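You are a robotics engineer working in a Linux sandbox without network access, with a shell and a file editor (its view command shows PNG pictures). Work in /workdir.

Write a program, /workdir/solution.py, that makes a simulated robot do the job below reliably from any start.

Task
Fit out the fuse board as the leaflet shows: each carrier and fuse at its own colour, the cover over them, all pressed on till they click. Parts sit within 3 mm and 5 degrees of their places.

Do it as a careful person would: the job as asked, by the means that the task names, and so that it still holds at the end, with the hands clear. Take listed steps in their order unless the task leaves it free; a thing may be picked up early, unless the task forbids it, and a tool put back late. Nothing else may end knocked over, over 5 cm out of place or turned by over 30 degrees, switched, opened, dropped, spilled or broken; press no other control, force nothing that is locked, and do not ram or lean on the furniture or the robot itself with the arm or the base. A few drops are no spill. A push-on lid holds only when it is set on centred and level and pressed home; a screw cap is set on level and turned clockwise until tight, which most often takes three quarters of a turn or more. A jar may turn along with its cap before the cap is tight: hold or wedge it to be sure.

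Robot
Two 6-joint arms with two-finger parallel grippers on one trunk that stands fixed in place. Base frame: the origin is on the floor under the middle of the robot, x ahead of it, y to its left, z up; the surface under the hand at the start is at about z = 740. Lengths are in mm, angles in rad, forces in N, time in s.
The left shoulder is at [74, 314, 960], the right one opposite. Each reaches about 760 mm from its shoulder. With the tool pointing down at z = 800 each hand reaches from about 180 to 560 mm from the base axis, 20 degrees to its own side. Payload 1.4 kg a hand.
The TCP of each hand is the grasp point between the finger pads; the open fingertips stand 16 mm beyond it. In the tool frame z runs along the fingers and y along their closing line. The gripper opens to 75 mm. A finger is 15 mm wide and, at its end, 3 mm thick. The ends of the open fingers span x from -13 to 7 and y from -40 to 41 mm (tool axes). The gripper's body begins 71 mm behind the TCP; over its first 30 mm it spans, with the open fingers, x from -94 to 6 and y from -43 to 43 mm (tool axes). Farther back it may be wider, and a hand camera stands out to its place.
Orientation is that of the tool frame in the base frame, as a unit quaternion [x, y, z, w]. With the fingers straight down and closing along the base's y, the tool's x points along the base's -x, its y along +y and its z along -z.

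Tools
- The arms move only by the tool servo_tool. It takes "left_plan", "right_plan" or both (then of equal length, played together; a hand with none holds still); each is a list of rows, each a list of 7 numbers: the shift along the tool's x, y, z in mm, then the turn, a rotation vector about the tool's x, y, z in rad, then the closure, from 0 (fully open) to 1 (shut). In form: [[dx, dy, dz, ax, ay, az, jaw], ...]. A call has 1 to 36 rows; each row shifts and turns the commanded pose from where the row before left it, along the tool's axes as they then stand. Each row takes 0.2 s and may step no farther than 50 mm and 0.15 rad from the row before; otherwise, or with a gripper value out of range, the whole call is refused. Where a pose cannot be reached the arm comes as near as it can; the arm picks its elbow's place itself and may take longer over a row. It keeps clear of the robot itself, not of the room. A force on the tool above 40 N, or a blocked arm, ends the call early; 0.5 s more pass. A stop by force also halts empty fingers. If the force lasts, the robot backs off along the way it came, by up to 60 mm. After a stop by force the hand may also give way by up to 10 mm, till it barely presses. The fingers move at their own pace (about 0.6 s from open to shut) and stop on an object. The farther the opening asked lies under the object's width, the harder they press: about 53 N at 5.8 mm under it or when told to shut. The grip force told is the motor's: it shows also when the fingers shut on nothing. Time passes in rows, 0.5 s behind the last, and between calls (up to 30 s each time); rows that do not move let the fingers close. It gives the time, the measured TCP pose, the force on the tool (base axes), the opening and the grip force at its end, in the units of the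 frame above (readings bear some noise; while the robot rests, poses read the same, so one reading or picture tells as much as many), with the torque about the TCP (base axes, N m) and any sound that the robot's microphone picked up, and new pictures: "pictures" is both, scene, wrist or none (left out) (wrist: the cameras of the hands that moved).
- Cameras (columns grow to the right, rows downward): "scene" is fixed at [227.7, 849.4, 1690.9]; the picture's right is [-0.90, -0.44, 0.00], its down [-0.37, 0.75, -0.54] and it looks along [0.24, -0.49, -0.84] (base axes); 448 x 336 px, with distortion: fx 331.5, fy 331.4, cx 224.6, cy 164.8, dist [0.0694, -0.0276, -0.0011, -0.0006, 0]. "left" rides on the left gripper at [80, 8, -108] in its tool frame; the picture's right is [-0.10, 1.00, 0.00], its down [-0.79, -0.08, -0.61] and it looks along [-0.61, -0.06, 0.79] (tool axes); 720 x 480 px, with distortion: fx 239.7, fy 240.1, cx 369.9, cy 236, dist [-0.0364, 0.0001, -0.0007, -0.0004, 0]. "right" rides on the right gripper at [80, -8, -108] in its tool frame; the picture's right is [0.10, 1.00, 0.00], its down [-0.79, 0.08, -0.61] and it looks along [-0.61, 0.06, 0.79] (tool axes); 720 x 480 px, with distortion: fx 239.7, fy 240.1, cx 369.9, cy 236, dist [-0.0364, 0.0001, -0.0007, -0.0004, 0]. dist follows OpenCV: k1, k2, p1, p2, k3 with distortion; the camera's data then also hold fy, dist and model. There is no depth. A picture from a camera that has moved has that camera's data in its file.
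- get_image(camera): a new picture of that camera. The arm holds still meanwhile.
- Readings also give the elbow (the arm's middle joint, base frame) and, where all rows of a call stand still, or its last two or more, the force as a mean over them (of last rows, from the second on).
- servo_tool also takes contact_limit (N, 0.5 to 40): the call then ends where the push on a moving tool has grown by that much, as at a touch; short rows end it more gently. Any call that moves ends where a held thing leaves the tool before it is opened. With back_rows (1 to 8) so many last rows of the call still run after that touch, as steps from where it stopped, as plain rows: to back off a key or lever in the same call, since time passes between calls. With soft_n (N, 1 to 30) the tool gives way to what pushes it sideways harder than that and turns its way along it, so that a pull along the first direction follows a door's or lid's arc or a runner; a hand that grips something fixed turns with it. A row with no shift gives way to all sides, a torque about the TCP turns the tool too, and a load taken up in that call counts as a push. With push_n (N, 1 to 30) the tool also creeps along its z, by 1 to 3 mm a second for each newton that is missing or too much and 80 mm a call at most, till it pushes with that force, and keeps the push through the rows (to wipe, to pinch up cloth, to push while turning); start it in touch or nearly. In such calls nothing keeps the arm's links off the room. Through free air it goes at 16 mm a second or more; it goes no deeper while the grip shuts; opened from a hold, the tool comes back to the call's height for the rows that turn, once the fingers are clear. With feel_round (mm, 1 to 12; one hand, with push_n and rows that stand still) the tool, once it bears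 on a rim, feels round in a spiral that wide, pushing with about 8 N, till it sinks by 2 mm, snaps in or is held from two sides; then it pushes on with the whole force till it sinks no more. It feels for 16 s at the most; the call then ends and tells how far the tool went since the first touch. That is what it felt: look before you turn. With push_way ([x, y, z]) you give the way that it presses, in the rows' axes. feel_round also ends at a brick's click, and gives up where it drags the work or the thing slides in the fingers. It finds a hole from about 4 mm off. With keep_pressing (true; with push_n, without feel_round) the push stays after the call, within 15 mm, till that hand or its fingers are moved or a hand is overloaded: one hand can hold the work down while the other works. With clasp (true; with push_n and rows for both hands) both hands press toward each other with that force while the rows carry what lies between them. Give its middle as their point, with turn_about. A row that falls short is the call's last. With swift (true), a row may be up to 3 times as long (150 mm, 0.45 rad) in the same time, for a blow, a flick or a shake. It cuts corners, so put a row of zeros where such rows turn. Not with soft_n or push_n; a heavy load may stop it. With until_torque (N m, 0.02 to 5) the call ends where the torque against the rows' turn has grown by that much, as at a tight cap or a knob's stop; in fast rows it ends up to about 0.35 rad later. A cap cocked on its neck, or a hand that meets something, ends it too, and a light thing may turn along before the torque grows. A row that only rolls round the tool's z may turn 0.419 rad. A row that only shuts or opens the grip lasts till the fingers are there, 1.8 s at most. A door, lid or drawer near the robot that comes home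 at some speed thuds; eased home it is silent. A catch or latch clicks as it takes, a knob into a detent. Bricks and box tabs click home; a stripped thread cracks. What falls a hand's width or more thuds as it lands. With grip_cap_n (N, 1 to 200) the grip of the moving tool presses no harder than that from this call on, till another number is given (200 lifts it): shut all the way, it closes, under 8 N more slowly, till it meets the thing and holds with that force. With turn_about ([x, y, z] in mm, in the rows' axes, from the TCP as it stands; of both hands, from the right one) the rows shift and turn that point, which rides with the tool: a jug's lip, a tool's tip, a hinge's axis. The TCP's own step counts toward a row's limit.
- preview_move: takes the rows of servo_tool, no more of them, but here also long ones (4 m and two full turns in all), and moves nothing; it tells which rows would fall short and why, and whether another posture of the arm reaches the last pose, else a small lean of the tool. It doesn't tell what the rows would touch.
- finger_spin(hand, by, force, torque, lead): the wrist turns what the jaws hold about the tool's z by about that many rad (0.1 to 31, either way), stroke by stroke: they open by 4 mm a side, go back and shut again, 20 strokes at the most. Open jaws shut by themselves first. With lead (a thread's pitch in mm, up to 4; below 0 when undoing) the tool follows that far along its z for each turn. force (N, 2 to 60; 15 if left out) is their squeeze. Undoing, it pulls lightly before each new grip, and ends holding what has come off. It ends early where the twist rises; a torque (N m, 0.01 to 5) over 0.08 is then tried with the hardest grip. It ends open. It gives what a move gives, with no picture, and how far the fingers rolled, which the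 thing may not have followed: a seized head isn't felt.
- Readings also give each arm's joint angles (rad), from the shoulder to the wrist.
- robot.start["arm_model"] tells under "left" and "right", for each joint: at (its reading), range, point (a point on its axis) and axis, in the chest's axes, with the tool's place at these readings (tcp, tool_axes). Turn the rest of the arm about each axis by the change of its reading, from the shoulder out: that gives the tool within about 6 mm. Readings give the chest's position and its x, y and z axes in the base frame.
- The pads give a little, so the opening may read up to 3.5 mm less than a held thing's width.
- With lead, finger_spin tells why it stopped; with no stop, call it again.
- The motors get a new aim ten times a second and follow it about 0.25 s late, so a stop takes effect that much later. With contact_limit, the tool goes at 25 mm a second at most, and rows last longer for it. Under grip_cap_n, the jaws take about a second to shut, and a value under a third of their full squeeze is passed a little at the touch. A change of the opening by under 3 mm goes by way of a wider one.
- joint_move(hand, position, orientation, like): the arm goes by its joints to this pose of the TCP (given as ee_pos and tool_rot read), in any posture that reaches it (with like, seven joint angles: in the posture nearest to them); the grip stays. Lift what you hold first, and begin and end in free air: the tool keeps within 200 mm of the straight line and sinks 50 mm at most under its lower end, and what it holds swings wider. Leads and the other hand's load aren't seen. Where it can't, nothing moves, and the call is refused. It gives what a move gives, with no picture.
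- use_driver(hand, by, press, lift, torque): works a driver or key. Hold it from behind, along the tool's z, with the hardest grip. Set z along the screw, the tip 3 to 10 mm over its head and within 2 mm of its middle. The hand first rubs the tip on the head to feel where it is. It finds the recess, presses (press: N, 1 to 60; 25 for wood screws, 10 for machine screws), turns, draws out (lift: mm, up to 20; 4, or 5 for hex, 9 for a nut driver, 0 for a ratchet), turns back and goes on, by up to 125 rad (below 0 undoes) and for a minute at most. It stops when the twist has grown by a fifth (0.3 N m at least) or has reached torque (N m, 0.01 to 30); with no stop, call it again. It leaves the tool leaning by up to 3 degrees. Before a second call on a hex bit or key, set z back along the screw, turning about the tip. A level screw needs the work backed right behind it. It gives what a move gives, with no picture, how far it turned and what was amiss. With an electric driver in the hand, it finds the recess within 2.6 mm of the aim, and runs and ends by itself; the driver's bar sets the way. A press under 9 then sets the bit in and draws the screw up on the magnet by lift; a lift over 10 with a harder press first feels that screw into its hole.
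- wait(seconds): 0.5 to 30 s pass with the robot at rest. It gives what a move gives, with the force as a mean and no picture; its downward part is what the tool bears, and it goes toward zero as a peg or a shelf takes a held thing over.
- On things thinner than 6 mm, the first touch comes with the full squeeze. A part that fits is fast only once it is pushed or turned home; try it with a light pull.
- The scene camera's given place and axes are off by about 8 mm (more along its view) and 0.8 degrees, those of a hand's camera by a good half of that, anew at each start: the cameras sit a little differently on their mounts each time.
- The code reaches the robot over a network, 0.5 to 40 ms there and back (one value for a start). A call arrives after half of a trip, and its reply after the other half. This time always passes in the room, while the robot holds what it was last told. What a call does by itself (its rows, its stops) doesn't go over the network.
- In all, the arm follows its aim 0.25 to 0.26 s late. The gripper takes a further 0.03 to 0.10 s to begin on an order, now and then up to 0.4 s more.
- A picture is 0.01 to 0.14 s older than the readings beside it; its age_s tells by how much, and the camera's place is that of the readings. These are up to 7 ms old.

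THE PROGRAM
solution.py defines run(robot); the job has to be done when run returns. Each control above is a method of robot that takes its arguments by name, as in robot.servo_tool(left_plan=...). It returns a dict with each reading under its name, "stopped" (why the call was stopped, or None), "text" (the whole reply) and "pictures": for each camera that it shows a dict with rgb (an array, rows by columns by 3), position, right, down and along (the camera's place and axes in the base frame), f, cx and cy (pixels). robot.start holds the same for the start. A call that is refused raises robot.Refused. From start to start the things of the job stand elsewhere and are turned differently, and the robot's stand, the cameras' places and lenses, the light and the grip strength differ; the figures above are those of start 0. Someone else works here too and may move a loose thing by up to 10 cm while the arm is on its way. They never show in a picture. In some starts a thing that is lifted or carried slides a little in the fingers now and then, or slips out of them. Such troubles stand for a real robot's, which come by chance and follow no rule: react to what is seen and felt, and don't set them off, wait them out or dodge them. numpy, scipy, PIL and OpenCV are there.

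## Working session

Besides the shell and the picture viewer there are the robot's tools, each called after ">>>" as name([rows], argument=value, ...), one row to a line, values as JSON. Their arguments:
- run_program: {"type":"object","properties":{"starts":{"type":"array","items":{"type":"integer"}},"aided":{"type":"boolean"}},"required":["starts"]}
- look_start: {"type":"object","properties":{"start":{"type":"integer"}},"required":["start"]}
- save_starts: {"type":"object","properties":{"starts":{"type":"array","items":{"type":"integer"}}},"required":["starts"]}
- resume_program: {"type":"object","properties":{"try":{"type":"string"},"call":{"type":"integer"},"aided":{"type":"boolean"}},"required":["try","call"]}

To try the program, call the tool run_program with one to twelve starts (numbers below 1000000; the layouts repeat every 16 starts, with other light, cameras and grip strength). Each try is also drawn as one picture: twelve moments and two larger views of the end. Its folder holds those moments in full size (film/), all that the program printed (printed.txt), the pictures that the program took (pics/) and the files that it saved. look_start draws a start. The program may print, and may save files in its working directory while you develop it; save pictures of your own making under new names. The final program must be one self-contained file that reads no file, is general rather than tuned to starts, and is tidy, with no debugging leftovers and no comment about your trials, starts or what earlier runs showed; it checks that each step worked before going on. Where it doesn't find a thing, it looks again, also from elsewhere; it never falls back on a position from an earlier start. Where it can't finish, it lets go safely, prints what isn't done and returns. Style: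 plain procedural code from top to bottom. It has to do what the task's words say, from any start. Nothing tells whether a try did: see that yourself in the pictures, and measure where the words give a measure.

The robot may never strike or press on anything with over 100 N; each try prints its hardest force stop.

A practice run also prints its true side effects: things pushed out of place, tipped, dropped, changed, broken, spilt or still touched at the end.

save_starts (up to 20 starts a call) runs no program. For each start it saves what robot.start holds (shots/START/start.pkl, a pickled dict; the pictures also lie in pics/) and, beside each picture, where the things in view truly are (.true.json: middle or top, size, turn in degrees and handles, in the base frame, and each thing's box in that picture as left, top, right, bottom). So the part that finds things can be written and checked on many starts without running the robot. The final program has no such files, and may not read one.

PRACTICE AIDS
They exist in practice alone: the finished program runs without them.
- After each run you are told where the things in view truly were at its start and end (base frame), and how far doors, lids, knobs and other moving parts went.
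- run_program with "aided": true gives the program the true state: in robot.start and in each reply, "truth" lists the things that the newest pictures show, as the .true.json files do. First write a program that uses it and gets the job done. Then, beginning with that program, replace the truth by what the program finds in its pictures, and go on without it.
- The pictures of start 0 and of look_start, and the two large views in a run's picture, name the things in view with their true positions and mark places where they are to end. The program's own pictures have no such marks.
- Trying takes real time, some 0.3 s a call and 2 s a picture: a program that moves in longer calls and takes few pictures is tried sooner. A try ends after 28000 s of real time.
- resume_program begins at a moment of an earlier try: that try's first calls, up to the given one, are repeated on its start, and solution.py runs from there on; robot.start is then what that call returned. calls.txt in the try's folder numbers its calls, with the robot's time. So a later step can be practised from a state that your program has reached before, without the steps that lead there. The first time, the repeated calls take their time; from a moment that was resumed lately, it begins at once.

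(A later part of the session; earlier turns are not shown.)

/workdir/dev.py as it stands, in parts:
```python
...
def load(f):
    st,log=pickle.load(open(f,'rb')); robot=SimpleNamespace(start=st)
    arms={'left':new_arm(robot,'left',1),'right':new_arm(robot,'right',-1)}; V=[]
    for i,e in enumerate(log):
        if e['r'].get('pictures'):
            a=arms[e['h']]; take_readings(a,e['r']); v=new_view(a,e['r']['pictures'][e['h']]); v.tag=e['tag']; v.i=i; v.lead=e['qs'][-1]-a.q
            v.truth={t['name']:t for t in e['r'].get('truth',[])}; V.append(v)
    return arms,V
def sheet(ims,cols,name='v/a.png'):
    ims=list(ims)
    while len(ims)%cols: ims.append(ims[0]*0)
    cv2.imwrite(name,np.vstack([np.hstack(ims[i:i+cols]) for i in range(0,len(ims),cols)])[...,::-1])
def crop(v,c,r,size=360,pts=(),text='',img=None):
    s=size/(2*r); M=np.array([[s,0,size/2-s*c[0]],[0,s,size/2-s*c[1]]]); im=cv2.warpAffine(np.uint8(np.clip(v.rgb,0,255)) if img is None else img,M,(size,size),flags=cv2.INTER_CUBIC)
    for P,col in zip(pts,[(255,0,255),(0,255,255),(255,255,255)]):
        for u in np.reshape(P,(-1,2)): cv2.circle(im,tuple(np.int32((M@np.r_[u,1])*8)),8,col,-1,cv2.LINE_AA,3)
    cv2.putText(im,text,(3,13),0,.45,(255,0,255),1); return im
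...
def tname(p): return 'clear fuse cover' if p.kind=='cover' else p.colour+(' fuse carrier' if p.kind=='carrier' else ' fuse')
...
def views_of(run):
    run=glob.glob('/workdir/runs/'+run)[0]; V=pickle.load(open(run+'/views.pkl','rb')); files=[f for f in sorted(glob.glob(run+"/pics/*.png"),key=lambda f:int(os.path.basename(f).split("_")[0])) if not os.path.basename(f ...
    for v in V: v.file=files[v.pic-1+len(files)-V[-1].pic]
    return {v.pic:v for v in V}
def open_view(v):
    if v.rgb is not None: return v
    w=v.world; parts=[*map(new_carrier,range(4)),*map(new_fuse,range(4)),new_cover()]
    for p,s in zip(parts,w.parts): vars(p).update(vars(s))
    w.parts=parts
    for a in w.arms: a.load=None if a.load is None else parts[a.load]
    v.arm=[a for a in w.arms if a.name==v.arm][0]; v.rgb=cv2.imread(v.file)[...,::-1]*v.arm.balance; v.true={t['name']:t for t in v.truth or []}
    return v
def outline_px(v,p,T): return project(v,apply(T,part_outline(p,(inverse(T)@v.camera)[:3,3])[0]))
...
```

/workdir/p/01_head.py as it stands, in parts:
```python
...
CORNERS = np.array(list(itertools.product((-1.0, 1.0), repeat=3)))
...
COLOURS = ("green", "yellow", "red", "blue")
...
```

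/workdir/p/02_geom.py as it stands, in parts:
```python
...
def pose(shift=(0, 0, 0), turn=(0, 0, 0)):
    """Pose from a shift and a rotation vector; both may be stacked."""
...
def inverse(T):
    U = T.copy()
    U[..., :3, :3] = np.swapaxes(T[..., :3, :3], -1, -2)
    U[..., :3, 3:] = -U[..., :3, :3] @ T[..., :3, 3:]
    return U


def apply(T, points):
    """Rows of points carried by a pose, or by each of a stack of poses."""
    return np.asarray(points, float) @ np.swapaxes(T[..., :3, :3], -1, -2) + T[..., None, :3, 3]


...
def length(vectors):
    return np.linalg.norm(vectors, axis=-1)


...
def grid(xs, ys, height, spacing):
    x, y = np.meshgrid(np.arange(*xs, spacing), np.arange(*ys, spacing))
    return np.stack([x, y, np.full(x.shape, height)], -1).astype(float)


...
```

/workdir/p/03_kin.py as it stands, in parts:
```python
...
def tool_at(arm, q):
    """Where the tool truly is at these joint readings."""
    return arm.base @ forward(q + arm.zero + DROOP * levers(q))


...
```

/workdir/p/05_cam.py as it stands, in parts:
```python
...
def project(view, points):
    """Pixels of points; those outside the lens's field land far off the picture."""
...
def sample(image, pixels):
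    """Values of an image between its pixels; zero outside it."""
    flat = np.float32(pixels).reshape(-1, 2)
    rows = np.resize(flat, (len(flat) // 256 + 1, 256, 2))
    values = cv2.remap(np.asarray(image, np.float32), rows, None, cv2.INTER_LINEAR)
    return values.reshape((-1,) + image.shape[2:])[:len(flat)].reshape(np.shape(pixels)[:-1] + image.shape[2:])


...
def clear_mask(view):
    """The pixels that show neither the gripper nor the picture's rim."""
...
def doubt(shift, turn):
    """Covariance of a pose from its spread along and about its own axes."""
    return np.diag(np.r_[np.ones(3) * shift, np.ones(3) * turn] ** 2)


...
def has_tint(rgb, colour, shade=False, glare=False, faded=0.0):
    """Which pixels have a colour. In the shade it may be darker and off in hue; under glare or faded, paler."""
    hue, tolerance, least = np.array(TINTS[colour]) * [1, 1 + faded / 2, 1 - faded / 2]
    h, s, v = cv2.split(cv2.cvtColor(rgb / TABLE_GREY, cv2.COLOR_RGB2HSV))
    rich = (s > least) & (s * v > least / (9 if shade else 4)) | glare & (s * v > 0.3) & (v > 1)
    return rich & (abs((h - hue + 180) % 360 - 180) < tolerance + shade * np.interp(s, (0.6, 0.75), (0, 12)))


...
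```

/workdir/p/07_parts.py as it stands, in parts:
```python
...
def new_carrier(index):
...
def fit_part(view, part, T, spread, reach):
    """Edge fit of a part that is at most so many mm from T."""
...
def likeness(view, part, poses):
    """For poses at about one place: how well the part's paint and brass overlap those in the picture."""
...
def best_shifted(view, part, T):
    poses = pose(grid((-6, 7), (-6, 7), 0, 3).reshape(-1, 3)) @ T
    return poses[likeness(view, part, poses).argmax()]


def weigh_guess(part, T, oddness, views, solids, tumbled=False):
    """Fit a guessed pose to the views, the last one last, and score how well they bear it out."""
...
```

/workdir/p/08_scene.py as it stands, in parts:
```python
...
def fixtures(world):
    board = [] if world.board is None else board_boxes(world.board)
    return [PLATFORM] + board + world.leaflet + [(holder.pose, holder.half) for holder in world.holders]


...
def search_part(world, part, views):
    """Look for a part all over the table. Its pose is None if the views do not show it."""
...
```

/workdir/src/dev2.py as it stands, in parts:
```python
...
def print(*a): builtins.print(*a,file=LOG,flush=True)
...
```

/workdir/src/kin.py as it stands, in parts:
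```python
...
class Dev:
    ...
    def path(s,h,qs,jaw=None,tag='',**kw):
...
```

View /workdir/v/a.png

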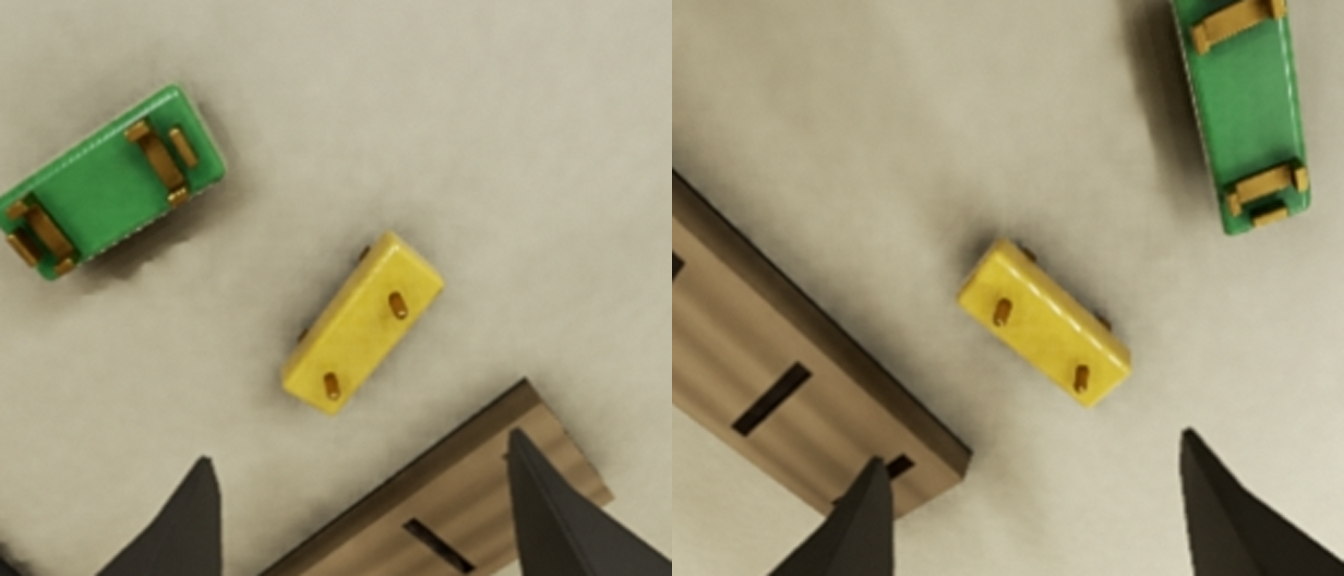

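>>> run_program(starts=[500,501,502,503,504,505,506,507], aided=true)

```text
start 500: the program ran to its end; ended at 459 s after 184 calls; force stops 0; side effects: none; picture: runs/062_start500/film.png
truly, at the start (base frame, mm): slate fuse board middle [505.0, 171.0, 758.0], turned -2.0 degrees; green fuse carrier middle [598.0, 352.0, 769.0], turned -105.0 degrees; green fuse middle [370.0, -125.0, 747.0], turned 125.0 degrees; yellow fuse carrier middle [400.0, 480.0, 761.0], turned 126.0 degrees; yellow fuse middle [503.0, -183.0, 757.0], turned -76.0 degrees; red fuse carrier middle [437.0, 293.0, 761.0], turned 42.0 degrees; red fuse middle [347.0, 39.0, 747.0], turned 14.0 degrees; blue fuse carrier middle [614.0, 410.0, 769.0], turned -105.0 degrees; blue fuse middle [492.0, -137.0, 757.0], turned -76.0 degrees; clear fuse cover middle [640.0, -73.0, 783.0], turned -93.0 degrees; fuse holder middle [486.0, -114.0, 747.0], turned -76.0 degrees; carrier holder middle [606.0, 381.0, 751.0], turned -105.0 degrees
truly, at the end (base frame, mm): 
 in arm.reply['truth'] if t['name']==tname(p)][0]
      ~~~~~~~~~~~~~~~~~~~~~~~~~~~~~~~~~~~~~~~~~~~~~~~~~~~~~~^^^
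IndexError: list index out of range

start 501: the program ran to its end; ended at 559 s after 209 calls; force stops 0; side effects: none; picture: runs/062_start501/film.png
truly, at the start (base frame, mm): slate fuse board middle [552.0, 182.0, 758.0], turned -42.0 degrees; green fuse carrier middle [513.0, 481.0, 769.0], turned -78.0 degrees; green fuse middle [429.0, -100.0, 747.0], turned 179.0 degrees; yellow fuse carrier middle [442.0, 642.0, 753.0], turned 132.0 degrees; yellow fuse middle [382.0, -246.0, 747.0], turned -47.0 degrees; red fuse carrier middle [571.0, 352.0, 761.0], turned -104.0 degrees; red fuse middle [464.0, 4.0, 747.0], turned 94.0 degrees; blue fuse carrier middle [501.0, 540.0, 769.0], turned -78.0 degrees; blue fuse middle [501.0, -161.0, 757.0], turned -97.0 degrees; clear fuse cover middle [692.0, -147.0, 783.0], turned 145.0 degrees; fuse holder middle [504.0, -137.0, 747.0], turned -97.0 degrees; carrier holder middle [507.0, 510.0, 751.0], turned -78.0 degrees
truly, at the end (base frame, mm): slate fuse board middle [552.0, 182.0, 758.0], turned -42.0 degrees; green fuse carrier middle [430.0, 359.0, 761.0], turned -120.0 degrees; green fuse middle [429.0, -100.0, 747.0], turned 179.0 degrees; yellow fuse carrier middle [429.0, 87.0, 761.0], turned 121.0 degrees; yellow fuse middle [382.0, -246.0, 747.0], turned -47.0 degrees; red fuse carrier middle [571.0, 352.0, 761.0], turned -104.0 degrees; red fuse middle [464.0, 4.0, 747.0], turned 94.0 degrees; blue fuse carrier middle [501.0, 540.0, 769.0], turned -78.0 degrees; blue fuse middle [501.0, -161.0, 757.0], turned -97.0 degrees; clear fuse cover middle [692.0, -147.0, 783.0], turned 145.0 degrees

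start 502: the program ran to its end; ended at 472 s after 178 calls; force stops 0; side effects: none; picture: runs/062_start502/film.png
truly, at the start (base frame, mm): slate fuse board middle [560.0, 96.0, 758.0], turned 88.0 degrees; green fuse carrier middle [394.0, 404.0, 769.0], turned -113.0 degrees; green fuse middle [426.0, -107.0, 757.0], turned -86.0 degrees; yellow fuse carrier middle [432.0, 607.0, 761.0], turned 142.0 degrees; yellow fuse middle [490.0, -281.0, 747.0], turned 61.0 degrees; red fuse carrier middle [370.0, 349.0, 769.0], turned -113.0 degrees; red fuse middle [325.0, -1.0, 747.0], turned -31.0 degrees; blue fuse carrier middle [417.0, 459.0, 769.0], turned -113.0 degrees; blue fuse middle [346.0, -240.0, 747.0], turned 166.0 degrees; clear fuse cover middle [653.0, -175.0, 783.0], turned 33.0 degrees; fuse holder middle [428.0, -132.0, 747.0], turned -86.0 degrees; carrier holder middle [405.0, 432.0, 751.0], turned -113.0 degrees
truly, at the end (base frame, mm): 
 in arm.reply['truth'] if t['name']==tname(p)][0]
      ~~~~~~~~~~~~~~~~~~~~~~~~~~~~~~~~~~~~~~~~~~~~~~~~~~~~~~^^^
IndexError: list index out of range

start 503: the program ran to its end; ended at 637 s after 266 calls; force stops 0; side effects: none; picture: runs/062_start503/film.png
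truly, at the start (base frame, mm): slate fuse board middle [513.0, 183.0, 758.0], turned -66.0 degrees; green fuse carrier middle [572.0, 447.0, 769.0], turned -126.0 degrees; green fuse middle [465.0, -55.0, 757.0], turned -90.0 degrees; yellow fuse carrier middle [570.0, 673.0, 761.0], turned 83.0 degrees; yellow fuse middle [492.0, -240.0, 747.0], turned 170.0 degrees; red fuse carrier middle [537.0, 399.0, 769.0], turned -126.0 degrees; red fuse middle [358.0, 49.0, 747.0], turned 112.0 degrees; blue fuse carrier middle [608.0, 496.0, 769.0], turned -126.0 degrees; blue fuse middle [465.0, -103.0, 757.0], turned -90.0 degrees; clear fuse cover middle [651.0, -110.0, 783.0], turned -6.0 degrees; carrier holder middle [590.0, 471.0, 751.0], turned -126.0 degrees
truly, at the end (base frame, mm): slate fuse board middle [513.0, 183.0, 758.0], turned -66.0 degrees; green fuse carrier middle [572.0, 447.0, 769.0], turned -126.0 degrees; green fuse middle [465.0, -55.0, 757.0], turned -90.0 degrees; yellow fuse carrier middle [463.0, 575.0, 761.0], turned -30.0 degrees; yellow fuse middle [492.0, -240.0, 747.0], turned 170.0 degrees; red fuse carrier middle [426.0, 466.0, 761.0], turned -90.0 degrees; red fuse middle [358.0, 49.0, 747.0], turned 112.0 degrees; blue fuse carrier middle [608.0, 496.0, 769.0], turned -126.0 degrees; blue fuse middle [465.0, -103.0, 757.0], turned -90.0 degrees; clear fuse cover middle [651.0, -110.0, 783.0], turned -6.0 degrees; fuse holder middle [465.0, -80.0, 747.0], turned -90.0 degrees

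start 504: the program ran to its end; ended at 302 s after 120 calls; force stops 0; side effects: none; picture: runs/062_start504/film.png
truly, at the start (base frame, mm): slate fuse board middle [477.0, 240.0, 758.0], turned -116.0 degrees; green fuse carrier middle [377.0, 486.0, 769.0], turned -97.0 degrees; green fuse middle [365.0, -5.0, 757.0], turned -90.0 degrees; yellow fuse carrier middle [515.0, 559.0, 761.0], turned -76.0 degrees; yellow fuse middle [262.0, -114.0, 747.0], turned 53.0 degrees; red fuse carrier middle [370.0, 426.0, 769.0], turned -97.0 degrees; red fuse middle [270.0, 145.0, 747.0], turned -102.0 degrees; blue fuse carrier middle [385.0, 545.0, 769.0], turned -97.0 degrees; blue fuse middle [275.0, 61.0, 747.0], turned 45.0 degrees; clear fuse cover middle [510.0, -34.0, 783.0], turned -72.0 degrees; fuse holder middle [365.0, -30.0, 747.0], turned -90.0 degrees; carrier holder middle [381.0, 516.0, 751.0], turned -97.0 degrees
truly, at the end (base frame, mm): 
 in arm.reply['truth'] if t['name']==tname(p)][0]
      ~~~~~~~~~~~~~~~~~~~~~~~~~~~~~~~~~~~~~~~~~~~~~~~~~~~~~~^^^
IndexError: list index out of range

start 505: the program ran to its end; ended at 509 s after 200 calls; force stops 0; side effects: none; picture: runs/062_start505/film.png
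truly, at the start (base frame, mm): slate fuse board middle [391.0, 194.0, 758.0], turned 46.0 degrees; green fuse carrier middle [493.0, 464.0, 769.0], turned -107.0 degrees; green fuse middle [258.0, -54.0, 747.0], turned -79.0 degrees; yellow fuse carrier middle [444.0, 599.0, 753.0], turned -176.0 degrees; yellow fuse middle [269.0, -222.0, 747.0], turned 98.0 degrees; red fuse carrier middle [476.0, 406.0, 769.0], turned -107.0 degrees; red fuse middle [240.0, 2.0, 747.0], turned 175.0 degrees; blue fuse carrier middle [510.0, 521.0, 769.0], turned -107.0 degrees; blue fuse middle [267.0, -157.0, 747.0], turned -149.0 degrees; clear fuse cover middle [467.0, -133.0, 783.0], turned -90.0 degrees; fuse holder middle [365.0, -80.0, 747.0], turned -90.0 degrees; carrier holder middle [501.0, 493.0, 751.0], turned -107.0 degrees
truly, at the end (base frame, mm): slate fuse board middle [391.0, 194.0, 758.0], turned 46.0 degrees; green fuse carrier middle [493.0, 464.0, 769.0], turned -107.0 degrees; green fuse middle [258.0, -54.0, 747.0], turned -79.0 degrees; yellow fuse carrier middle [364.0, 572.0, 761.0], turned -179.0 degrees; yellow fuse middle [269.0, -222.0, 747.0], turned 98.0 degrees; red fuse carrier middle [335.0, 429.0, 761.0], turned -90.0 degrees; red fuse middle [240.0, 2.0, 747.0], turned 175.0 degrees; blue fuse carrier middle [510.0, 521.0, 769.0], turned -107.0 degrees; blue fuse middle [267.0, -157.0, 747.0], turned -149.0 degrees; clear fuse cover middle [467.0, -133.0, 783.0], turned -90.0 degrees; fuse holder middle [365.0, -80.0, 747.0], turned -90.0 degrees

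start 506: the program ran to its end; ended at 621 s after 251 calls; force stops 0; side effects: none; picture: runs/062_start506/film.png
truly, at the start (base frame, mm): slate fuse board middle [516.0, 269.0, 758.0], turned -6.0 degrees; green fuse carrier middle [429.0, 493.0, 761.0], turned 3.0 degrees; green fuse middle [437.0, 72.0, 747.0], turned 119.0 degrees; yellow fuse carrier middle [644.0, 755.0, 761.0], turned 63.0 degrees; yellow fuse middle [504.0, -123.0, 747.0], turned 130.0 degrees; red fuse carrier middle [498.0, 474.0, 761.0], turned 86.0 degrees; red fuse middle [436.0, 128.0, 747.0], turned -57.0 degrees; blue fuse carrier middle [637.0, 533.0, 769.0], turned -70.0 degrees; blue fuse middle [420.0, -51.0, 747.0], turned 102.0 degrees; clear fuse cover middle [673.0, 51.0, 783.0], turned 80.0 degrees; fuse holder middle [515.0, 20.0, 747.0], turned -90.0 degrees
truly, at the end (base frame, mm): 
 in arm.reply['truth'] if t['name']==tname(p)][0]
      ~~~~~~~~~~~~~~~~~~~~~~~~~~~~~~~~~~~~~~~~~~~~~~~~~~~~~~^^^
IndexError: list index out of range

start 507: the program ran to its end; ended at 637 s after 249 calls; force stops 0; side effects: none; picture: runs/062_start507/film.png
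truly, at the start (base frame, mm): slate fuse board middle [499.0, 253.0, 758.0], turned -95.0 degrees; green fuse carrier middle [489.0, 518.0, 769.0], turned -112.0 degrees; green fuse middle [554.0, -6.0, 747.0], turned -132.0 degrees; yellow fuse carrier middle [576.0, 674.0, 753.0], turned -113.0 degrees; yellow fuse middle [371.0, -77.0, 747.0], turned 71.0 degrees; red fuse carrier middle [466.0, 463.0, 769.0], turned -112.0 degrees; red fuse middle [360.0, 125.0, 747.0], turned -10.0 degrees; blue fuse carrier middle [511.0, 574.0, 769.0], turned -112.0 degrees; blue fuse middle [400.0, 8.0, 747.0], turned -30.0 degrees; clear fuse cover middle [725.0, -4.0, 783.0], turned -98.0 degrees; fuse holder middle [465.0, -30.0, 747.0], turned -90.0 degrees; carrier holder middle [500.0, 546.0, 751.0], turned -112.0 degrees
truly, at the end (base frame, mm): 
 in arm.reply['truth'] if t['name']==tname(p)][0]
      ~~~~~~~~~~~~~~~~~~~~~~~~~~~~~~~~~~~~~~~~~~~~~~~~~~~~~~^^^
IndexError: list index out of range
```

```bash
cd /workdir && cp src/final_v2.py solution.py; for s in 500 501 502 503 504 505 506 507; do echo == $s; grep "TRUE\|==\|!!\|letgo" runs/062_start$s/dev.txt | sed 's/  */ /g; s/\[ /[/g' | cut -c1-130; done
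```

```text
== 500
39/18 TRUE 0 est 0.09872520234190675
39/18 == yellow carrier [390.7 486.9 21. ] tilt 180 score [0.88] left lean 42 width 68 x 0 cost 11.3 [440. 470. 13.] Q [0.91, 0.93
57/22 letgo 89/13 90/13 90/13 90/13
61/24 TRUE 90 est 89.58640234406512
61/24 == yellow carrier [438.8 474.2 13. ] tilt 90 score [0.63] left lean 54 width 68 x 0 cost 5.6 [475. 540. 21.] Q [0.11, 1.13, 
94/30 letgo 179/21 180/21 180/21 180/21
99/33 TRUE 180 est 0.04887947823342728
111/39 TRUE 0 est 0.2311002173868774
111/39 == red carrier [429.1 300.9 21. ] tilt 180 score [0.84] left lean -2 width 28 x -0 cost 1.4 PINCH [0.0, 0.0, 0.0, 0.0, 0.05
130/43 letgo 46/16 50/14 50/14 50/14
134/45 TRUE 50 est 49.7999685327288
134/45 == red carrier [475.5 401.9 14. ] tilt 130 score [0.8] left lean 54 width 68 x 0 cost 9.6 [405. 400. 13.] Q [0.29, 1.07, 1.
154/49 letgo 89/13 90/13 90/13 90/13
158/51 TRUE 90 est 89.3783693429156
158/51 == red carrier [402. 401.8 13. ] tilt 91 score [0.67] left lean 54 width 68 x 0 cost 5.8 [440. 400. 21.] Q [-0.05, 1.03, 1.
180/55 letgo 179/21 - - -
 t=[t for t in arm.reply['truth'] if t['name']==tname(p)][0]
== 501
40/19 TRUE 90 est 89.89600900634527
40/19 == yellow carrier [450.1 645.2 13. ] tilt 90 score [0.59] left lean 84 width 68 x 0 cost 12.9 [440. 120. 13.] Q [0.59, 1.24,
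58/24 letgo 90/13 90/13 90/13 90/13
62/26 TRUE 90 est 90.11714416354592
62/26 == yellow carrier [438.9 119.5 13. ] tilt 90 score [0.62] left lean 54 width 68 x 0 cost 5.8 [440. 85. 21.] Q [-0.78, 1.05, 
85/31 letgo 179/21 180/21 180/21 180/21
89/33 TRUE 180 est 0.1993091973518866
111/43 TRUE 0 est 0.3150721276573982
111/43 == green carrier [523.4 482.2 29. ] tilt 180 score [0.81] left lean -11 width 28 x 0 cost 2.7 PINCH [0.0, 0.0, 0.0, 6.0, 0.
128/48 letgo 44/16 50/14 50/14 50/14
133/51 TRUE 50 est 49.626392596990556
133/51 == green carrier [403.7 537.1 14. ] tilt 130 score [0.77] left lean 48 width 68 x 0 cost 10.0 [405. 400. 13.] Q [0.55, 0.92
149/55 letgo 90/13 90/13 90/13 90/13
153/57 TRUE 90 est 89.83271466159162
153/57 == green carrier [404.1 399.1 13. ] tilt 90 score [0.73] left lean 54 width 68 x 0 cost 5.8 [440. 365. 21.] Q [0.6, 1.06, 1
177/63 letgo 179/21 180/21 180/21 180/21
181/65 TRUE 180 est 179.90033692620221
193/69 letgo - - - -
== 502
39/18 TRUE 0 est 0.13632640204832763
39/18 == yellow carrier [422.9 608. 21. ] tilt 180 score [0.82] left lean 42 width 68 x 0 cost 12.1 [405. 225. 13.] Q [1.04, 1.14,
63/25 letgo 89/13 90/13 90/13 90/13
67/27 TRUE 90 est 89.9018868091603
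67/27 == yellow carrier [405.7 221.7 13. ] tilt 90 score [0.66] left lean 54 width 68 x 0 cost 6.4 [545. 330. 21.] Q [0.11, 1.04, 
92/32 letgo 180/21 180/21 180/21 180/21
96/34 TRUE 180 est 0.21213369881240302
109/41 TRUE 0 est 0.19981139268339565
109/41 == red carrier [360.2 350.8 29. ] tilt 180 score [0.81] left lean 0 width 28 x -0 cost 2.3 PINCH [0.0, 0.0, 0.0, 6.0, -0.0,
125/44 letgo 44/16 50/14 50/14 50/14
129/46 TRUE 50 est 49.57524266082149
129/46 == red carrier [365.8 612. 14. ] tilt 130 score [0.77] left lean 66 width 68 x 0 cost 9.5 [370. 190. 13.] Q [0.61, 1.02, 1.
147/51 letgo 90/13 90/13 90/13 90/13
151/53 TRUE 90 est 89.30766353817052
151/53 == red carrier [370.1 191.1 13. ] tilt 91 score [0.75] left lean 54 width 68 x 0 cost 5.9 [370. 120. 21.] Q [-0.68, 0.99, 1
174/57 letgo 179/21 - - -
 t=[t for t in arm.reply['truth'] if t['name']==tname(p)][0]
== 503
42/20 TRUE 0 est 0.1584534737216149
42/20 == yellow carrier [580.9 676.6 21. ] tilt 180 score [0.79] left lean -28 width 36 x 0 cost 6.4 PINCH [0.0, 0.0, 0.0, 0.0, 0.
68/28 letgo 47/18 50/14 50/14 50/14
72/30 TRUE 50 est 49.67139653621252
72/30 == yellow carrier [436.9 502.1 14. ] tilt 130 score [0.7] left lean 54 width 68 x 0 cost 9.8 [405. 330. 13.] Q [0.45, 1.09, 
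88/34 letgo 90/13 90/13 90/13 90/13
93/37 TRUE 90 est 90.65045006191288
93/37 == yellow carrier [405.3 329.8 13. ] tilt 89 score [0.63] left lean 54 width 68 x 0 cost 5.5 [475. 575. 21.] Q [0.46, 0.93, 
120/44 letgo 180/21 180/21 180/21 180/21
124/46 TRUE 180 est 179.80762701554264
136/52 TRUE 0 est 0.35858122540672616
136/52 == red carrier [548.9 398.9 29. ] tilt 180 score [0.82] left lean -3 width 28 x -0 cost 3.5 PINCH [0.0, 0.0, 0.0, 6.0, 0.1,
153/56 letgo 41/18 50/14 50/14 50/14
159/60 TRUE 50 est 49.70183730013039
159/60 == red carrier [445.5 432.3 14. ] tilt 130 score [0.77] left lean 54 width 68 x 0 cost 9.7 [440. 435. 13.] Q [0.23, 0.94, 1
179/65 letgo 90/13 90/13 90/13 90/13
183/67 TRUE 90 est 89.37122294737325
183/67 == red carrier [439.2 436.1 13. ] tilt 91 score [0.7] left lean 90 width 68 x 0 cost 9.3 [440. 470. 13.] Q [0.23, 0.8, 1.61
204/71 letgo 92/14 90/13 90/13 90/13
209/74 TRUE 90 est 90.74592839004806
209/74 == red carrier [440.2 470.5 13. ] tilt 89 score [0.71] left lean -42 width 68 x 0 cost 7.8 [440. 470. 21.] Q [0.67, 0.91, 1
232/79 letgo 178/21 180/21 180/21 180/21
236/81 TRUE 180 est 179.94627012480328
250/87 letgo - - - -
== 504
41/20 TRUE 0 est 0.26116552197540344
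41/20 == yellow carrier [512.1 562.1 21. ] tilt 180 score [0.82] left lean 42 width 68 x 0 cost 12.1 [300. 330. 13.] Q [0.22, 1.31
65/26 letgo 90/13 90/13 90/13 90/13
70/29 TRUE 90 est 89.72706181657398
70/29 == yellow carrier [296.6 331.2 13. ] tilt 90 score [0.7] left lean 84 width 68 x 0 cost 9.1 [335. 330. 13.] Q [-0.11, 0.44, 
87/34 letgo 94/14 90/13 90/13 90/13
91/36 TRUE 90 est 89.98461732713415
91/36 == yellow carrier [335.5 327.5 13. ] tilt 90 score [0.67] left lean -42 width 68 x 0 cost 8.5 [335. 330. 21.] Q [-0.28, 0.6,
116/44 letgo 179/34 - - -
 t=[t for t in arm.reply['truth'] if t['name']==tname(p)][0]
== 505
41/20 TRUE 90 est 89.585906903206
41/20 == yellow carrier [444.5 602.9 13. ] tilt 90 score [0.62] left lean 78 width 68 x 0 cost 9.0 [335. 365. 13.] Q [0.65, 1.05, 
58/25 letgo 90/13 90/13 90/13 90/13
62/27 TRUE 90 est 90.2984370406498
62/27 == yellow carrier [332.6 361.5 13. ] tilt 90 score [0.69] left lean 54 width 68 x 0 cost 5.4 [370. 575. 21.] Q [0.62, 0.85, 
81/31 letgo 179/21 180/21 180/21 180/21
85/33 TRUE 180 est 179.89355612533694
99/41 TRUE 0 est 0.1743751087687171
99/41 == red carrier [477.7 408.9 29. ] tilt 180 score [0.79] left lean 0 width 24 x -0 cost 2.4 PINCH [0.0, 0.0, 0.0, 6.0, -0.0, 
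114/44 letgo 44/16 50/14 50/14 50/14
118/46 TRUE 50 est 49.75337211447207
118/46 == red carrier [370.2 467.4 14. ] tilt 130 score [0.76] left lean 54 width 68 x 0 cost 9.6 [335. 435. 13.] Q [0.41, 0.79, 1
138/52 letgo 89/13 90/13 90/13 90/13
142/54 TRUE 90 est 89.23802209792217
142/54 == red carrier [336.3 437.1 13. ] tilt 91 score [0.61] left lean 54 width 68 x 0 cost 5.6 [335. 435. 21.] Q [0.03, 0.85, 1.
169/59 letgo 179/21 180/21 180/21 180/21
173/61 TRUE 180 est 179.88955850384292
185/65 letgo - - - -
== 506
40/18 TRUE 0 est 0.4408112145343771
40/18 == yellow carrier [644.6 756.6 21. ] tilt 180 score [0.81] left lean -4 width 32 x 0 cost 8.9 PINCH [0.0, 0.0, 0.0, 9.0, 1.2
63/22 !! the fingers did not close on it squarely
68/22 letgo 90/13 90/13 90/13 90/13
91/33 TRUE 90 est 89.77929832696857
91/33 == yellow carrier [660.1 779.6 13. ] tilt 90 score [0.67] left lean 25 width 4 x -19 cost 18.6 PINCH [-19.0, -0.0, -16.0, 6.
124/40 letgo 107/17 108/16 95/14 90/13
128/42 TRUE 90 est 90.48167253994286
128/42 == yellow carrier [476.1 600.8 13. ] tilt 90 score [0.72] left lean -42 width 68 x 0 cost 7.9 [475. 610. 21.] Q [0.68, 0.74
156/49 letgo 177/21 180/21 180/21 180/21
160/51 TRUE 180 est 179.80081232408853
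175/60 TRUE 0 est 0.1850221205869969
175/60 == green carrier [432.1 491.1 21. ] tilt 180 score [0.82] left lean -0 width 24 x -0 cost 1.6 PINCH [0.0, 0.0, 0.0, 0.0, -0
191/63 letgo 45/16 50/14 50/14 50/14
195/65 TRUE 50 est 49.77789848094568
195/65 == green carrier [442.5 547.5 14. ] tilt 130 score [0.77] left lean 48 width 68 x 0 cost 10.8 [440. 505. 13.] Q [0.58, 1.07
216/70 letgo 93/13 90/13 90/13 90/13
220/72 TRUE 90 est 90.00364805107013
220/72 == green carrier [443.4 503.2 13. ] tilt 90 score [0.63] left lean -42 width 68 x 0 cost 8.3 [440. 400. 21.] Q [0.74, 0.97,
247/77 letgo 178/22 - - -
 t=[t for t in arm.reply['truth'] if t['name']==tname(p)][0]
== 507
41/19 TRUE 90 est 89.90360824240703
41/19 == yellow carrier [580.7 679.4 13. ] tilt 90 score [0.53] left lean -5 width 36 x 18 cost 11.0 PINCH [18.0, 0.0, 0.0, 9.0, 0
61/25 !! it slipped out of the fingers
65/25 letgo - - - -
86/34 TRUE 90 est 89.87263747713828
86/34 == yellow carrier [550.3 690.8 13. ] tilt 90 score [0.45] left lean -12 width 28 x -23 cost 10.5 PINCH [-23.0, -0.0, 0.0, 0.
112/43 letgo 122/21 90/13 90/13 90/13
116/45 TRUE 90 est 89.31386774902926
116/45 == yellow carrier [412.4 560.8 13. ] tilt 91 score [0.57] left lean -84 width 68 x 0 cost 9.4 [405. 610. 13.] Q [0.7, 0.82,
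141/50 letgo 92/13 90/13 90/13 90/13
145/52 TRUE 90 est 90.53950286388492
145/52 == yellow carrier [407.6 612. 13. ] tilt 89 score [0.6] left lean 54 width 68 x 0 cost 5.6 [405. 610. 21.] Q [1.06, 0.98, 1
167/57 letgo 178/21 180/21 180/21 180/21
171/59 TRUE 180 est 0.040309299464870836
184/66 TRUE 0 est 0.29681363541902456
184/66 == red carrier [470.2 461.7 29. ] tilt 180 score [0.79] left lean -6 width 28 x -0 cost 2.2 PINCH [0.0, 0.0, 0.0, 3.0, 0.15
201/69 letgo 40/17 50/14 50/14 50/14
205/71 TRUE 50 est 49.75139831416716
205/71 == red carrier [402.3 398.6 14. ] tilt 130 score [0.76] left lean 54 width 68 x 0 cost 10.3 [370. 400. 13.] Q [0.18, 0.74, 
221/75 letgo 90/14 90/13 90/13 90/13
225/77 TRUE 90 est 89.69186289417041
225/77 == red carrier [368.3 398.1 13. ] tilt 90 score [0.71] left lean 54 width 68 x 0 cost 5.8 [405. 400. 21.] Q [0.68, 0.94, 1.
244/81 letgo 179/21 - - -
 t=[t for t in arm.reply['truth'] if t['name']==tname(p)][0]
```

```bash
cd /workdir && cat > t89.py <<'EOF'
from dev import *
ims=[]
for r in ('500','502','504','506','507'):
    V=views_of('062_start'+r); v=open_view(V[max(V)]); print(r,[(t['name'],t.get('tilt')) for t in v.truth if 'carrier' in t['name']])
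    ims.append(crop(v,(360,160),130,280,text=r))
sheet(ims,5)
EOF
python3 t89.py
```

```text
500 []
502 []
504 []
506 []
507 []
```

View /workdir/v/a.png

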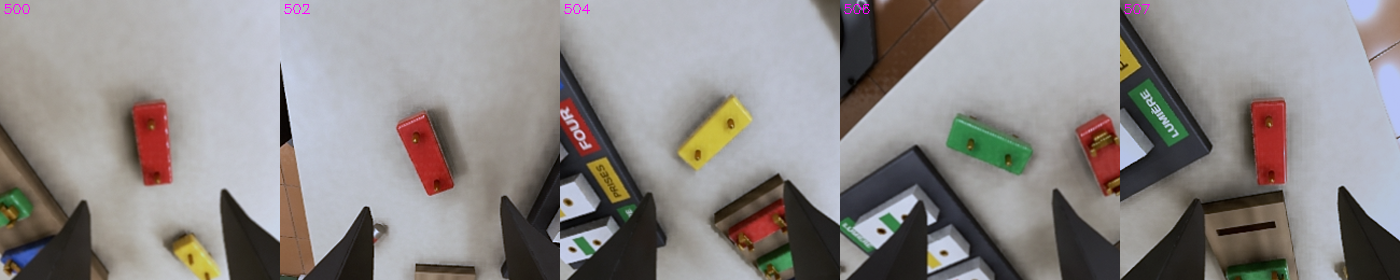

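```bash
cd /workdir && nproc && cat > t90.py <<'EOF'
from dev import *
from multiprocessing import Pool
cv2.setNumThreads(1)
def pairs_of(run):
    V=views_of(run); K=sorted(V); out=[]; seen=0; k=0
    L=[V[k] for k in K]
    n=0; i=0
    while i<len(L)-1:
        if L[i].where=='look_at' and L[i+1].where=='look_at':
            n+=1
            if n>4: out.append((L[i],L[i+1]))
            i+=2
        else: i+=1
    return out
def work(run):
    R=[]
    for a,b in pairs_of(run):
        a,b=open_view(a),open_view(b); w=b.world
        tool=tool_at(b.arm,b.q); 
        def off(p): 
            return 1e9 if p.pose is None or p.seated else length((inverse(tool)@p.pose)[:2,3])
        p=min(w.parts,key=off)
        if p.kind!='carrier': continue
        t=b.true.get(tname(p)) or a.true.get(tname(p)); tilt=t['tilt'] if t else (180 if not b.true else None)
        search_part(w,p,[a,b])
        if p.pose is None or tilt is None: continue
        T=p.pose; F=T@pose(turn=X*np.pi); sol=fixtures(w)
        s=[weigh_guess(p,U,0,[a,b],sol,p.tumbled).score for U in (T,F)]
        R.append((run,a.pic,b.pic,p.colour,tilt,np.degrees(np.arccos(T[2,2])),s,T,p.tumbled))
    return R
if __name__=='__main__':
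    runs=[os.path.basename(r) for x in ('049','053','059','060','062') for r in sorted(glob.glob('runs/%s*'%x))]
    R=sum(Pool(4).map(work,runs,1),[]); pickle.dump(R,open('flip.pkl','wb'))
    for c in COLOURS:
        for lo,hi in ((0,20),(20,70),(70,110),(110,160),(160,181)):
            M=[(r[6][0]-r[6][1])*(1 if abs(r[5]-r[4])<45 else -1) for r in R if r[3]==c and lo<=r[4]<hi]
            if M: print(c,lo,len(M),np.sort(M)[:5],np.median(M).round(2))
EOF
time OMP_NUM_THREADS=1 python3 t90.py
```

```text
2
green 0 33 [0.07 0.07 0.07 0.07 0.08] 0.1
green 20 2 [0.12 0.14] 0.13
green 70 6 [0.07 0.08 0.13 0.14 0.14] 0.13
green 160 4 [0.11 0.11 0.16 0.16] 0.13
yellow 0 49 [0.   0.03 0.03 0.03 0.04] 0.1
yellow 20 3 [0.09 0.12 0.15] 0.12
yellow 70 88 [-0.17 -0.15 -0.15 -0.14 -0.1 ] 0.1
yellow 160 25 [0.01 0.04 0.06 0.08 0.08] 0.1
red 0 40 [0.03 0.03 0.04 0.04 0.04] 0.08
red 20 5 [0.07 0.08 0.08 0.09 0.1 ] 0.08
red 70 9 [0.05 0.06 0.08 0.09 0.1 ] 0.1
red 160 9 [0.11 0.13 0.15 0.15 0.15] 0.15
blue 0 42 [0.01 0.03 0.03 0.04 0.04] 0.07
blue 20 3 [0.04 0.04 0.05] 0.04
blue 70 8 [0.04 0.07 0.08 0.1  0.13] 0.11
real	2m11.456s
user	3m57.203s
sys	0m4.116s
```

```bash
cd /workdir && cat > t91.py <<'EOF'
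from dev import *
R=pickle.load(open('flip.pkl','rb'))
M=[(r[6][0]-r[6][1])*(1 if abs(r[5]-r[4])<45 else -1) for r in R]; ims=[]
for i in np.argsort(M)[:14]:
    r=R[i]; V=views_of(r[0]); p=new_carrier(COLOURS.index(r[3])); T=r[7]
    for k in r[1:3]:
        v=open_view(V[k]); pins=apply(T,[m[0][:3,3]-7*Z for m in (p.metal[4],p.metal[9])])
        ims.append(crop(v,project(v,T[:3,3]),50*240/length(T[:3,3]-v.camera[:3,3]),175,[outline_px(v,p,T)[::3],project(v,pins)],text='%s %d %d/%d %.2f'%(r[0][-3:],k,r[4],r[5],M[i])))
sheet(ims,8)
EOF
python3 t91.py
```

```text
(no output)
```

View /workdir/v/a.png

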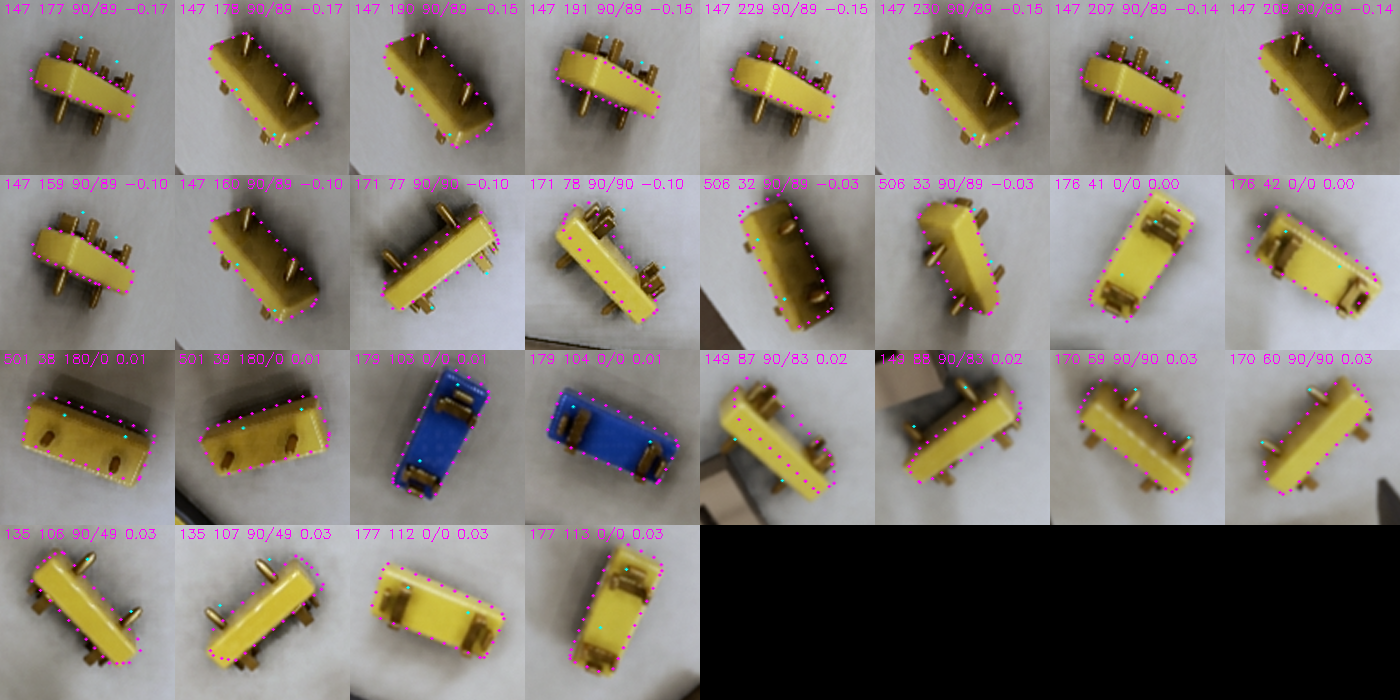

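```bash
cd /workdir && cat > t92.py <<'EOF'
from dev import *
R=pickle.load(open('flip.pkl','rb'))
def windows(view,part,poses):
    middle = apply(poses, part.hull.points).mean((0, 1))
    zoom = length(middle - view.camera[:3, 3]) / view.focal[0]
    corner = project(view, middle) - 60 / zoom
    window = corner + grid((0, 120), (0, 120), 0, 1)[..., :2] / zoom
    rgb, clear = sample(view.rgb, window), sample(clear_mask(view), window) > 0.99
    solids = [part.hull.points] + [apply(middle, CORNERS * half) for middle, half in part.metal]
    centres = np.array([solid.mean(0) for solid in solids])
    roots = np.clip(centres, -part.half, part.half)
    corners = [np.int32((project(view, apply(poses, solid)) - corner) * zoom * 8) for solid in solids]; D=[]
    for i, eye in enumerate((inverse(poses) @ view.camera)[:, :3, 3]):
        drawn = np.zeros((120, 120), np.uint8)
        for j in np.argsort(((centres - roots) * (eye - roots)).sum(1)):
            cv2.fillConvexPoly(drawn, cv2.convexHull(corners[j][i]), 2 if j else 1, 8, 3)
        D.append(drawn)
    return rgb,clear,D[0]
out=[];cache={}
for r in R:
    if r[0] not in cache: cache={r[0]:views_of(r[0])}
    V=cache[r[0]]; p=new_carrier(COLOURS.index(r[3])); T=r[7]; F=T@pose(turn=X*np.pi)
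    right=abs(r[5]-r[4])<45 if abs(r[4]-90)>20 else r[6][0]>r[6][1]
    if not right: T,F=F,T
    views=[open_view(V[k]) for k in r[1:3]]; W=[]
    for U in (T,F):
        axes = np.kron(np.eye(2), U[:3, :3]); spread = doubt((6, 6, 1.5), 0.15) if r[8] else doubt((6, 6, 1), (0.01, 0.01, 0.2))
        fit=SimpleNamespace(pose=U, spread=axes.T @ spread @ axes); w=[]
        for view in [views[-1],*views]:
            blur = doubt(0.3 + 0.004 * length(U[:3, 3] - view.camera[:3, 3]), 0.004)
            fit = fit_part(view, p, best_shifted(view, p, fit.pose), fit.spread + blur, 4)
            w.append((*windows(view,p,fit.pose[None]),likeness(view,p,fit.pose[None])[0]**.7*fit.share**.3))
        W.append(w[1:])
    out.append((r[:6],W))
pickle.dump(out,open('flipw.pkl','wb'))
EOF
time python3 t92.py; cat > t93.py <<'EOF'
from dev import *
D=pickle.load(open('flipw.pkl','rb'))
def ncc(m,drawn,clear,k=9):
    near=(cv2.dilate(drawn,np.ones((k,k),np.uint8))>0)&clear
    return np.corrcoef(m[near],cv2.GaussianBlur(np.float32(drawn==2),(0,0),1)[near])[0,1]
def med(k,cap):
    def f(rgb,clear,drawn,s):
        L=np.uint8(np.clip(100*np.log((rgb+30)/30),0,255)); return ncc(np.minimum(length(np.float32(L)-cv2.medianBlur(L,k)),cap),drawn,clear)
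    return f
def medlin(k,cap):
    def f(rgb,clear,drawn,s):
        L=np.uint8(np.clip(rgb,0,255)); return ncc(np.minimum(length(np.float32(L)-cv2.medianBlur(L,k)),cap),drawn,clear)
    return f
def hat(k,cap):
    def f(rgb,clear,drawn,s):
        L=np.log(rgb+30); return ncc(np.minimum(length(cv2.morphologyEx(L,cv2.MORPH_BLACKHAT,cv2.getStructuringElement(2,(k,k)))),cap),drawn,clear)
    return f
def brass(rgb,clear,drawn,s): return ncc(has_tint(rgb,'brass')*1.,drawn,clear)
F={'score':lambda *a:a[3],'brass':brass,'med15':med(15,40),'med21':med(21,40),'med15/25':med(15,25),'med11':med(11,25),'lin15':medlin(15,50),'hat11':hat(11,.5),'hat15':hat(15,.5),'hat15/1':hat(15,1)}
M={}
for n,f in F.items():
    M[n]=m=np.array([np.mean([f(*w) for w in W[0]])-np.mean([f(*w) for w in W[1]]) for r,W in D])
    print('%9s'%n,'median %.2f'%np.median(m),[(D[i][0][3][0],D[i][0][4],round(float(m[i]),2)) for i in np.argsort(m)[:6]])
for a in F:
    m=M['score']+.3*M[a]; print('score+',a,np.median(m).round(2),np.sort(m)[:5])
EOF
python3 t93.py
```

```text
    score median 0.10 [('y', 0, 0.0), ('y', 90, 0.01), ('y', 180, 0.01), ('y', 0, 0.02), ('y', 90, 0.02), ('b', 0, 0.02)]
    brass median nan [('y', 90, -0.12), ('y', 90, -0.1), ('y', 180, -0.03), ('y', 90, -0.01), ('y', 180, 0.01), ('y', 90, 0.01)]
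    med15 median 0.29 [('r', 108, -0.04), ('y', 90, -0.0), ('y', 90, 0.01), ('y', 90, 0.03), ('y', 90, 0.07), ('r', 90, 0.07)]
    med21 median 0.24 [('r', 108, -0.04), ('y', 90, -0.01), ('y', 90, -0.0), ('y', 90, 0.0), ('y', 90, 0.02), ('r', 90, 0.03)]
 med15/25 median 0.25 [('y', 90, -0.03), ('r', 108, -0.03), ('y', 90, 0.0), ('r', 90, 0.03), ('y', 90, 0.03), ('y', 90, 0.04)]
    med11 median 0.29 [('r', 108, -0.03), ('y', 90, -0.01), ('y', 90, 0.04), ('r', 90, 0.08), ('y', 90, 0.08), ('y', 90, 0.09)]
    lin15 median 0.29 [('y', 90, -0.04), ('y', 90, 0.03), ('y', 90, 0.03), ('y', 90, 0.05), ('y', 90, 0.07), ('y', 90, 0.08)]
    hat11 median 0.24 [('r', 108, -0.17), ('b', 90, -0.08), ('b', 21, -0.06), ('y', 90, -0.05), ('y', 90, -0.03), ('r', 180, -0.01)]
    hat15 median 0.21 [('r', 108, -0.18), ('y', 90, -0.16), ('y', 90, -0.13), ('b', 90, -0.13), ('r', 180, -0.11), ('y', 90, -0.1)]
  hat15/1 median 0.27 [('r', 108, -0.23), ('b', 90, -0.15), ('r', 180, -0.12), ('y', 90, -0.1), ('b', 21, -0.08), ('r', 180, -0.08)]
score+ score 0.12 [0.01 0.01 0.02 0.02 0.03]
score+ brass nan [-0.01 -0.01  0.01  0.03  0.03]
score+ med15 0.18 [0.03 0.03 0.04 0.06 0.06]
score+ med21 0.17 [0.02 0.03 0.03 0.04 0.04]
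score+ med15/25 0.17 [0.02 0.03 0.04 0.04 0.05]
score+ med11 0.19 [0.03 0.04 0.04 0.07 0.07]
score+ lin15 0.18 [0.02 0.07 0.07 0.08 0.08]
score+ hat11 0.16 [-0.    0.01  0.02  0.02  0.03]
score+ hat15 0.15 [-0.03 -0.01  0.01  0.01  0.01]
score+ hat15/1 0.17 [-0.02 -0.01  0.02  0.02  0.03]
real	0m47.683s
user	0m46.870s
sys	0m0.773s
numpy/lib/_function_base_impl.py:3065: RuntimeWarning: invalid value encountered in divide
  c /= stddev[:, None]
numpy/lib/_function_base_impl.py:3066: RuntimeWarning: invalid value encountered in divide
  c /= stddev[None, :]
```

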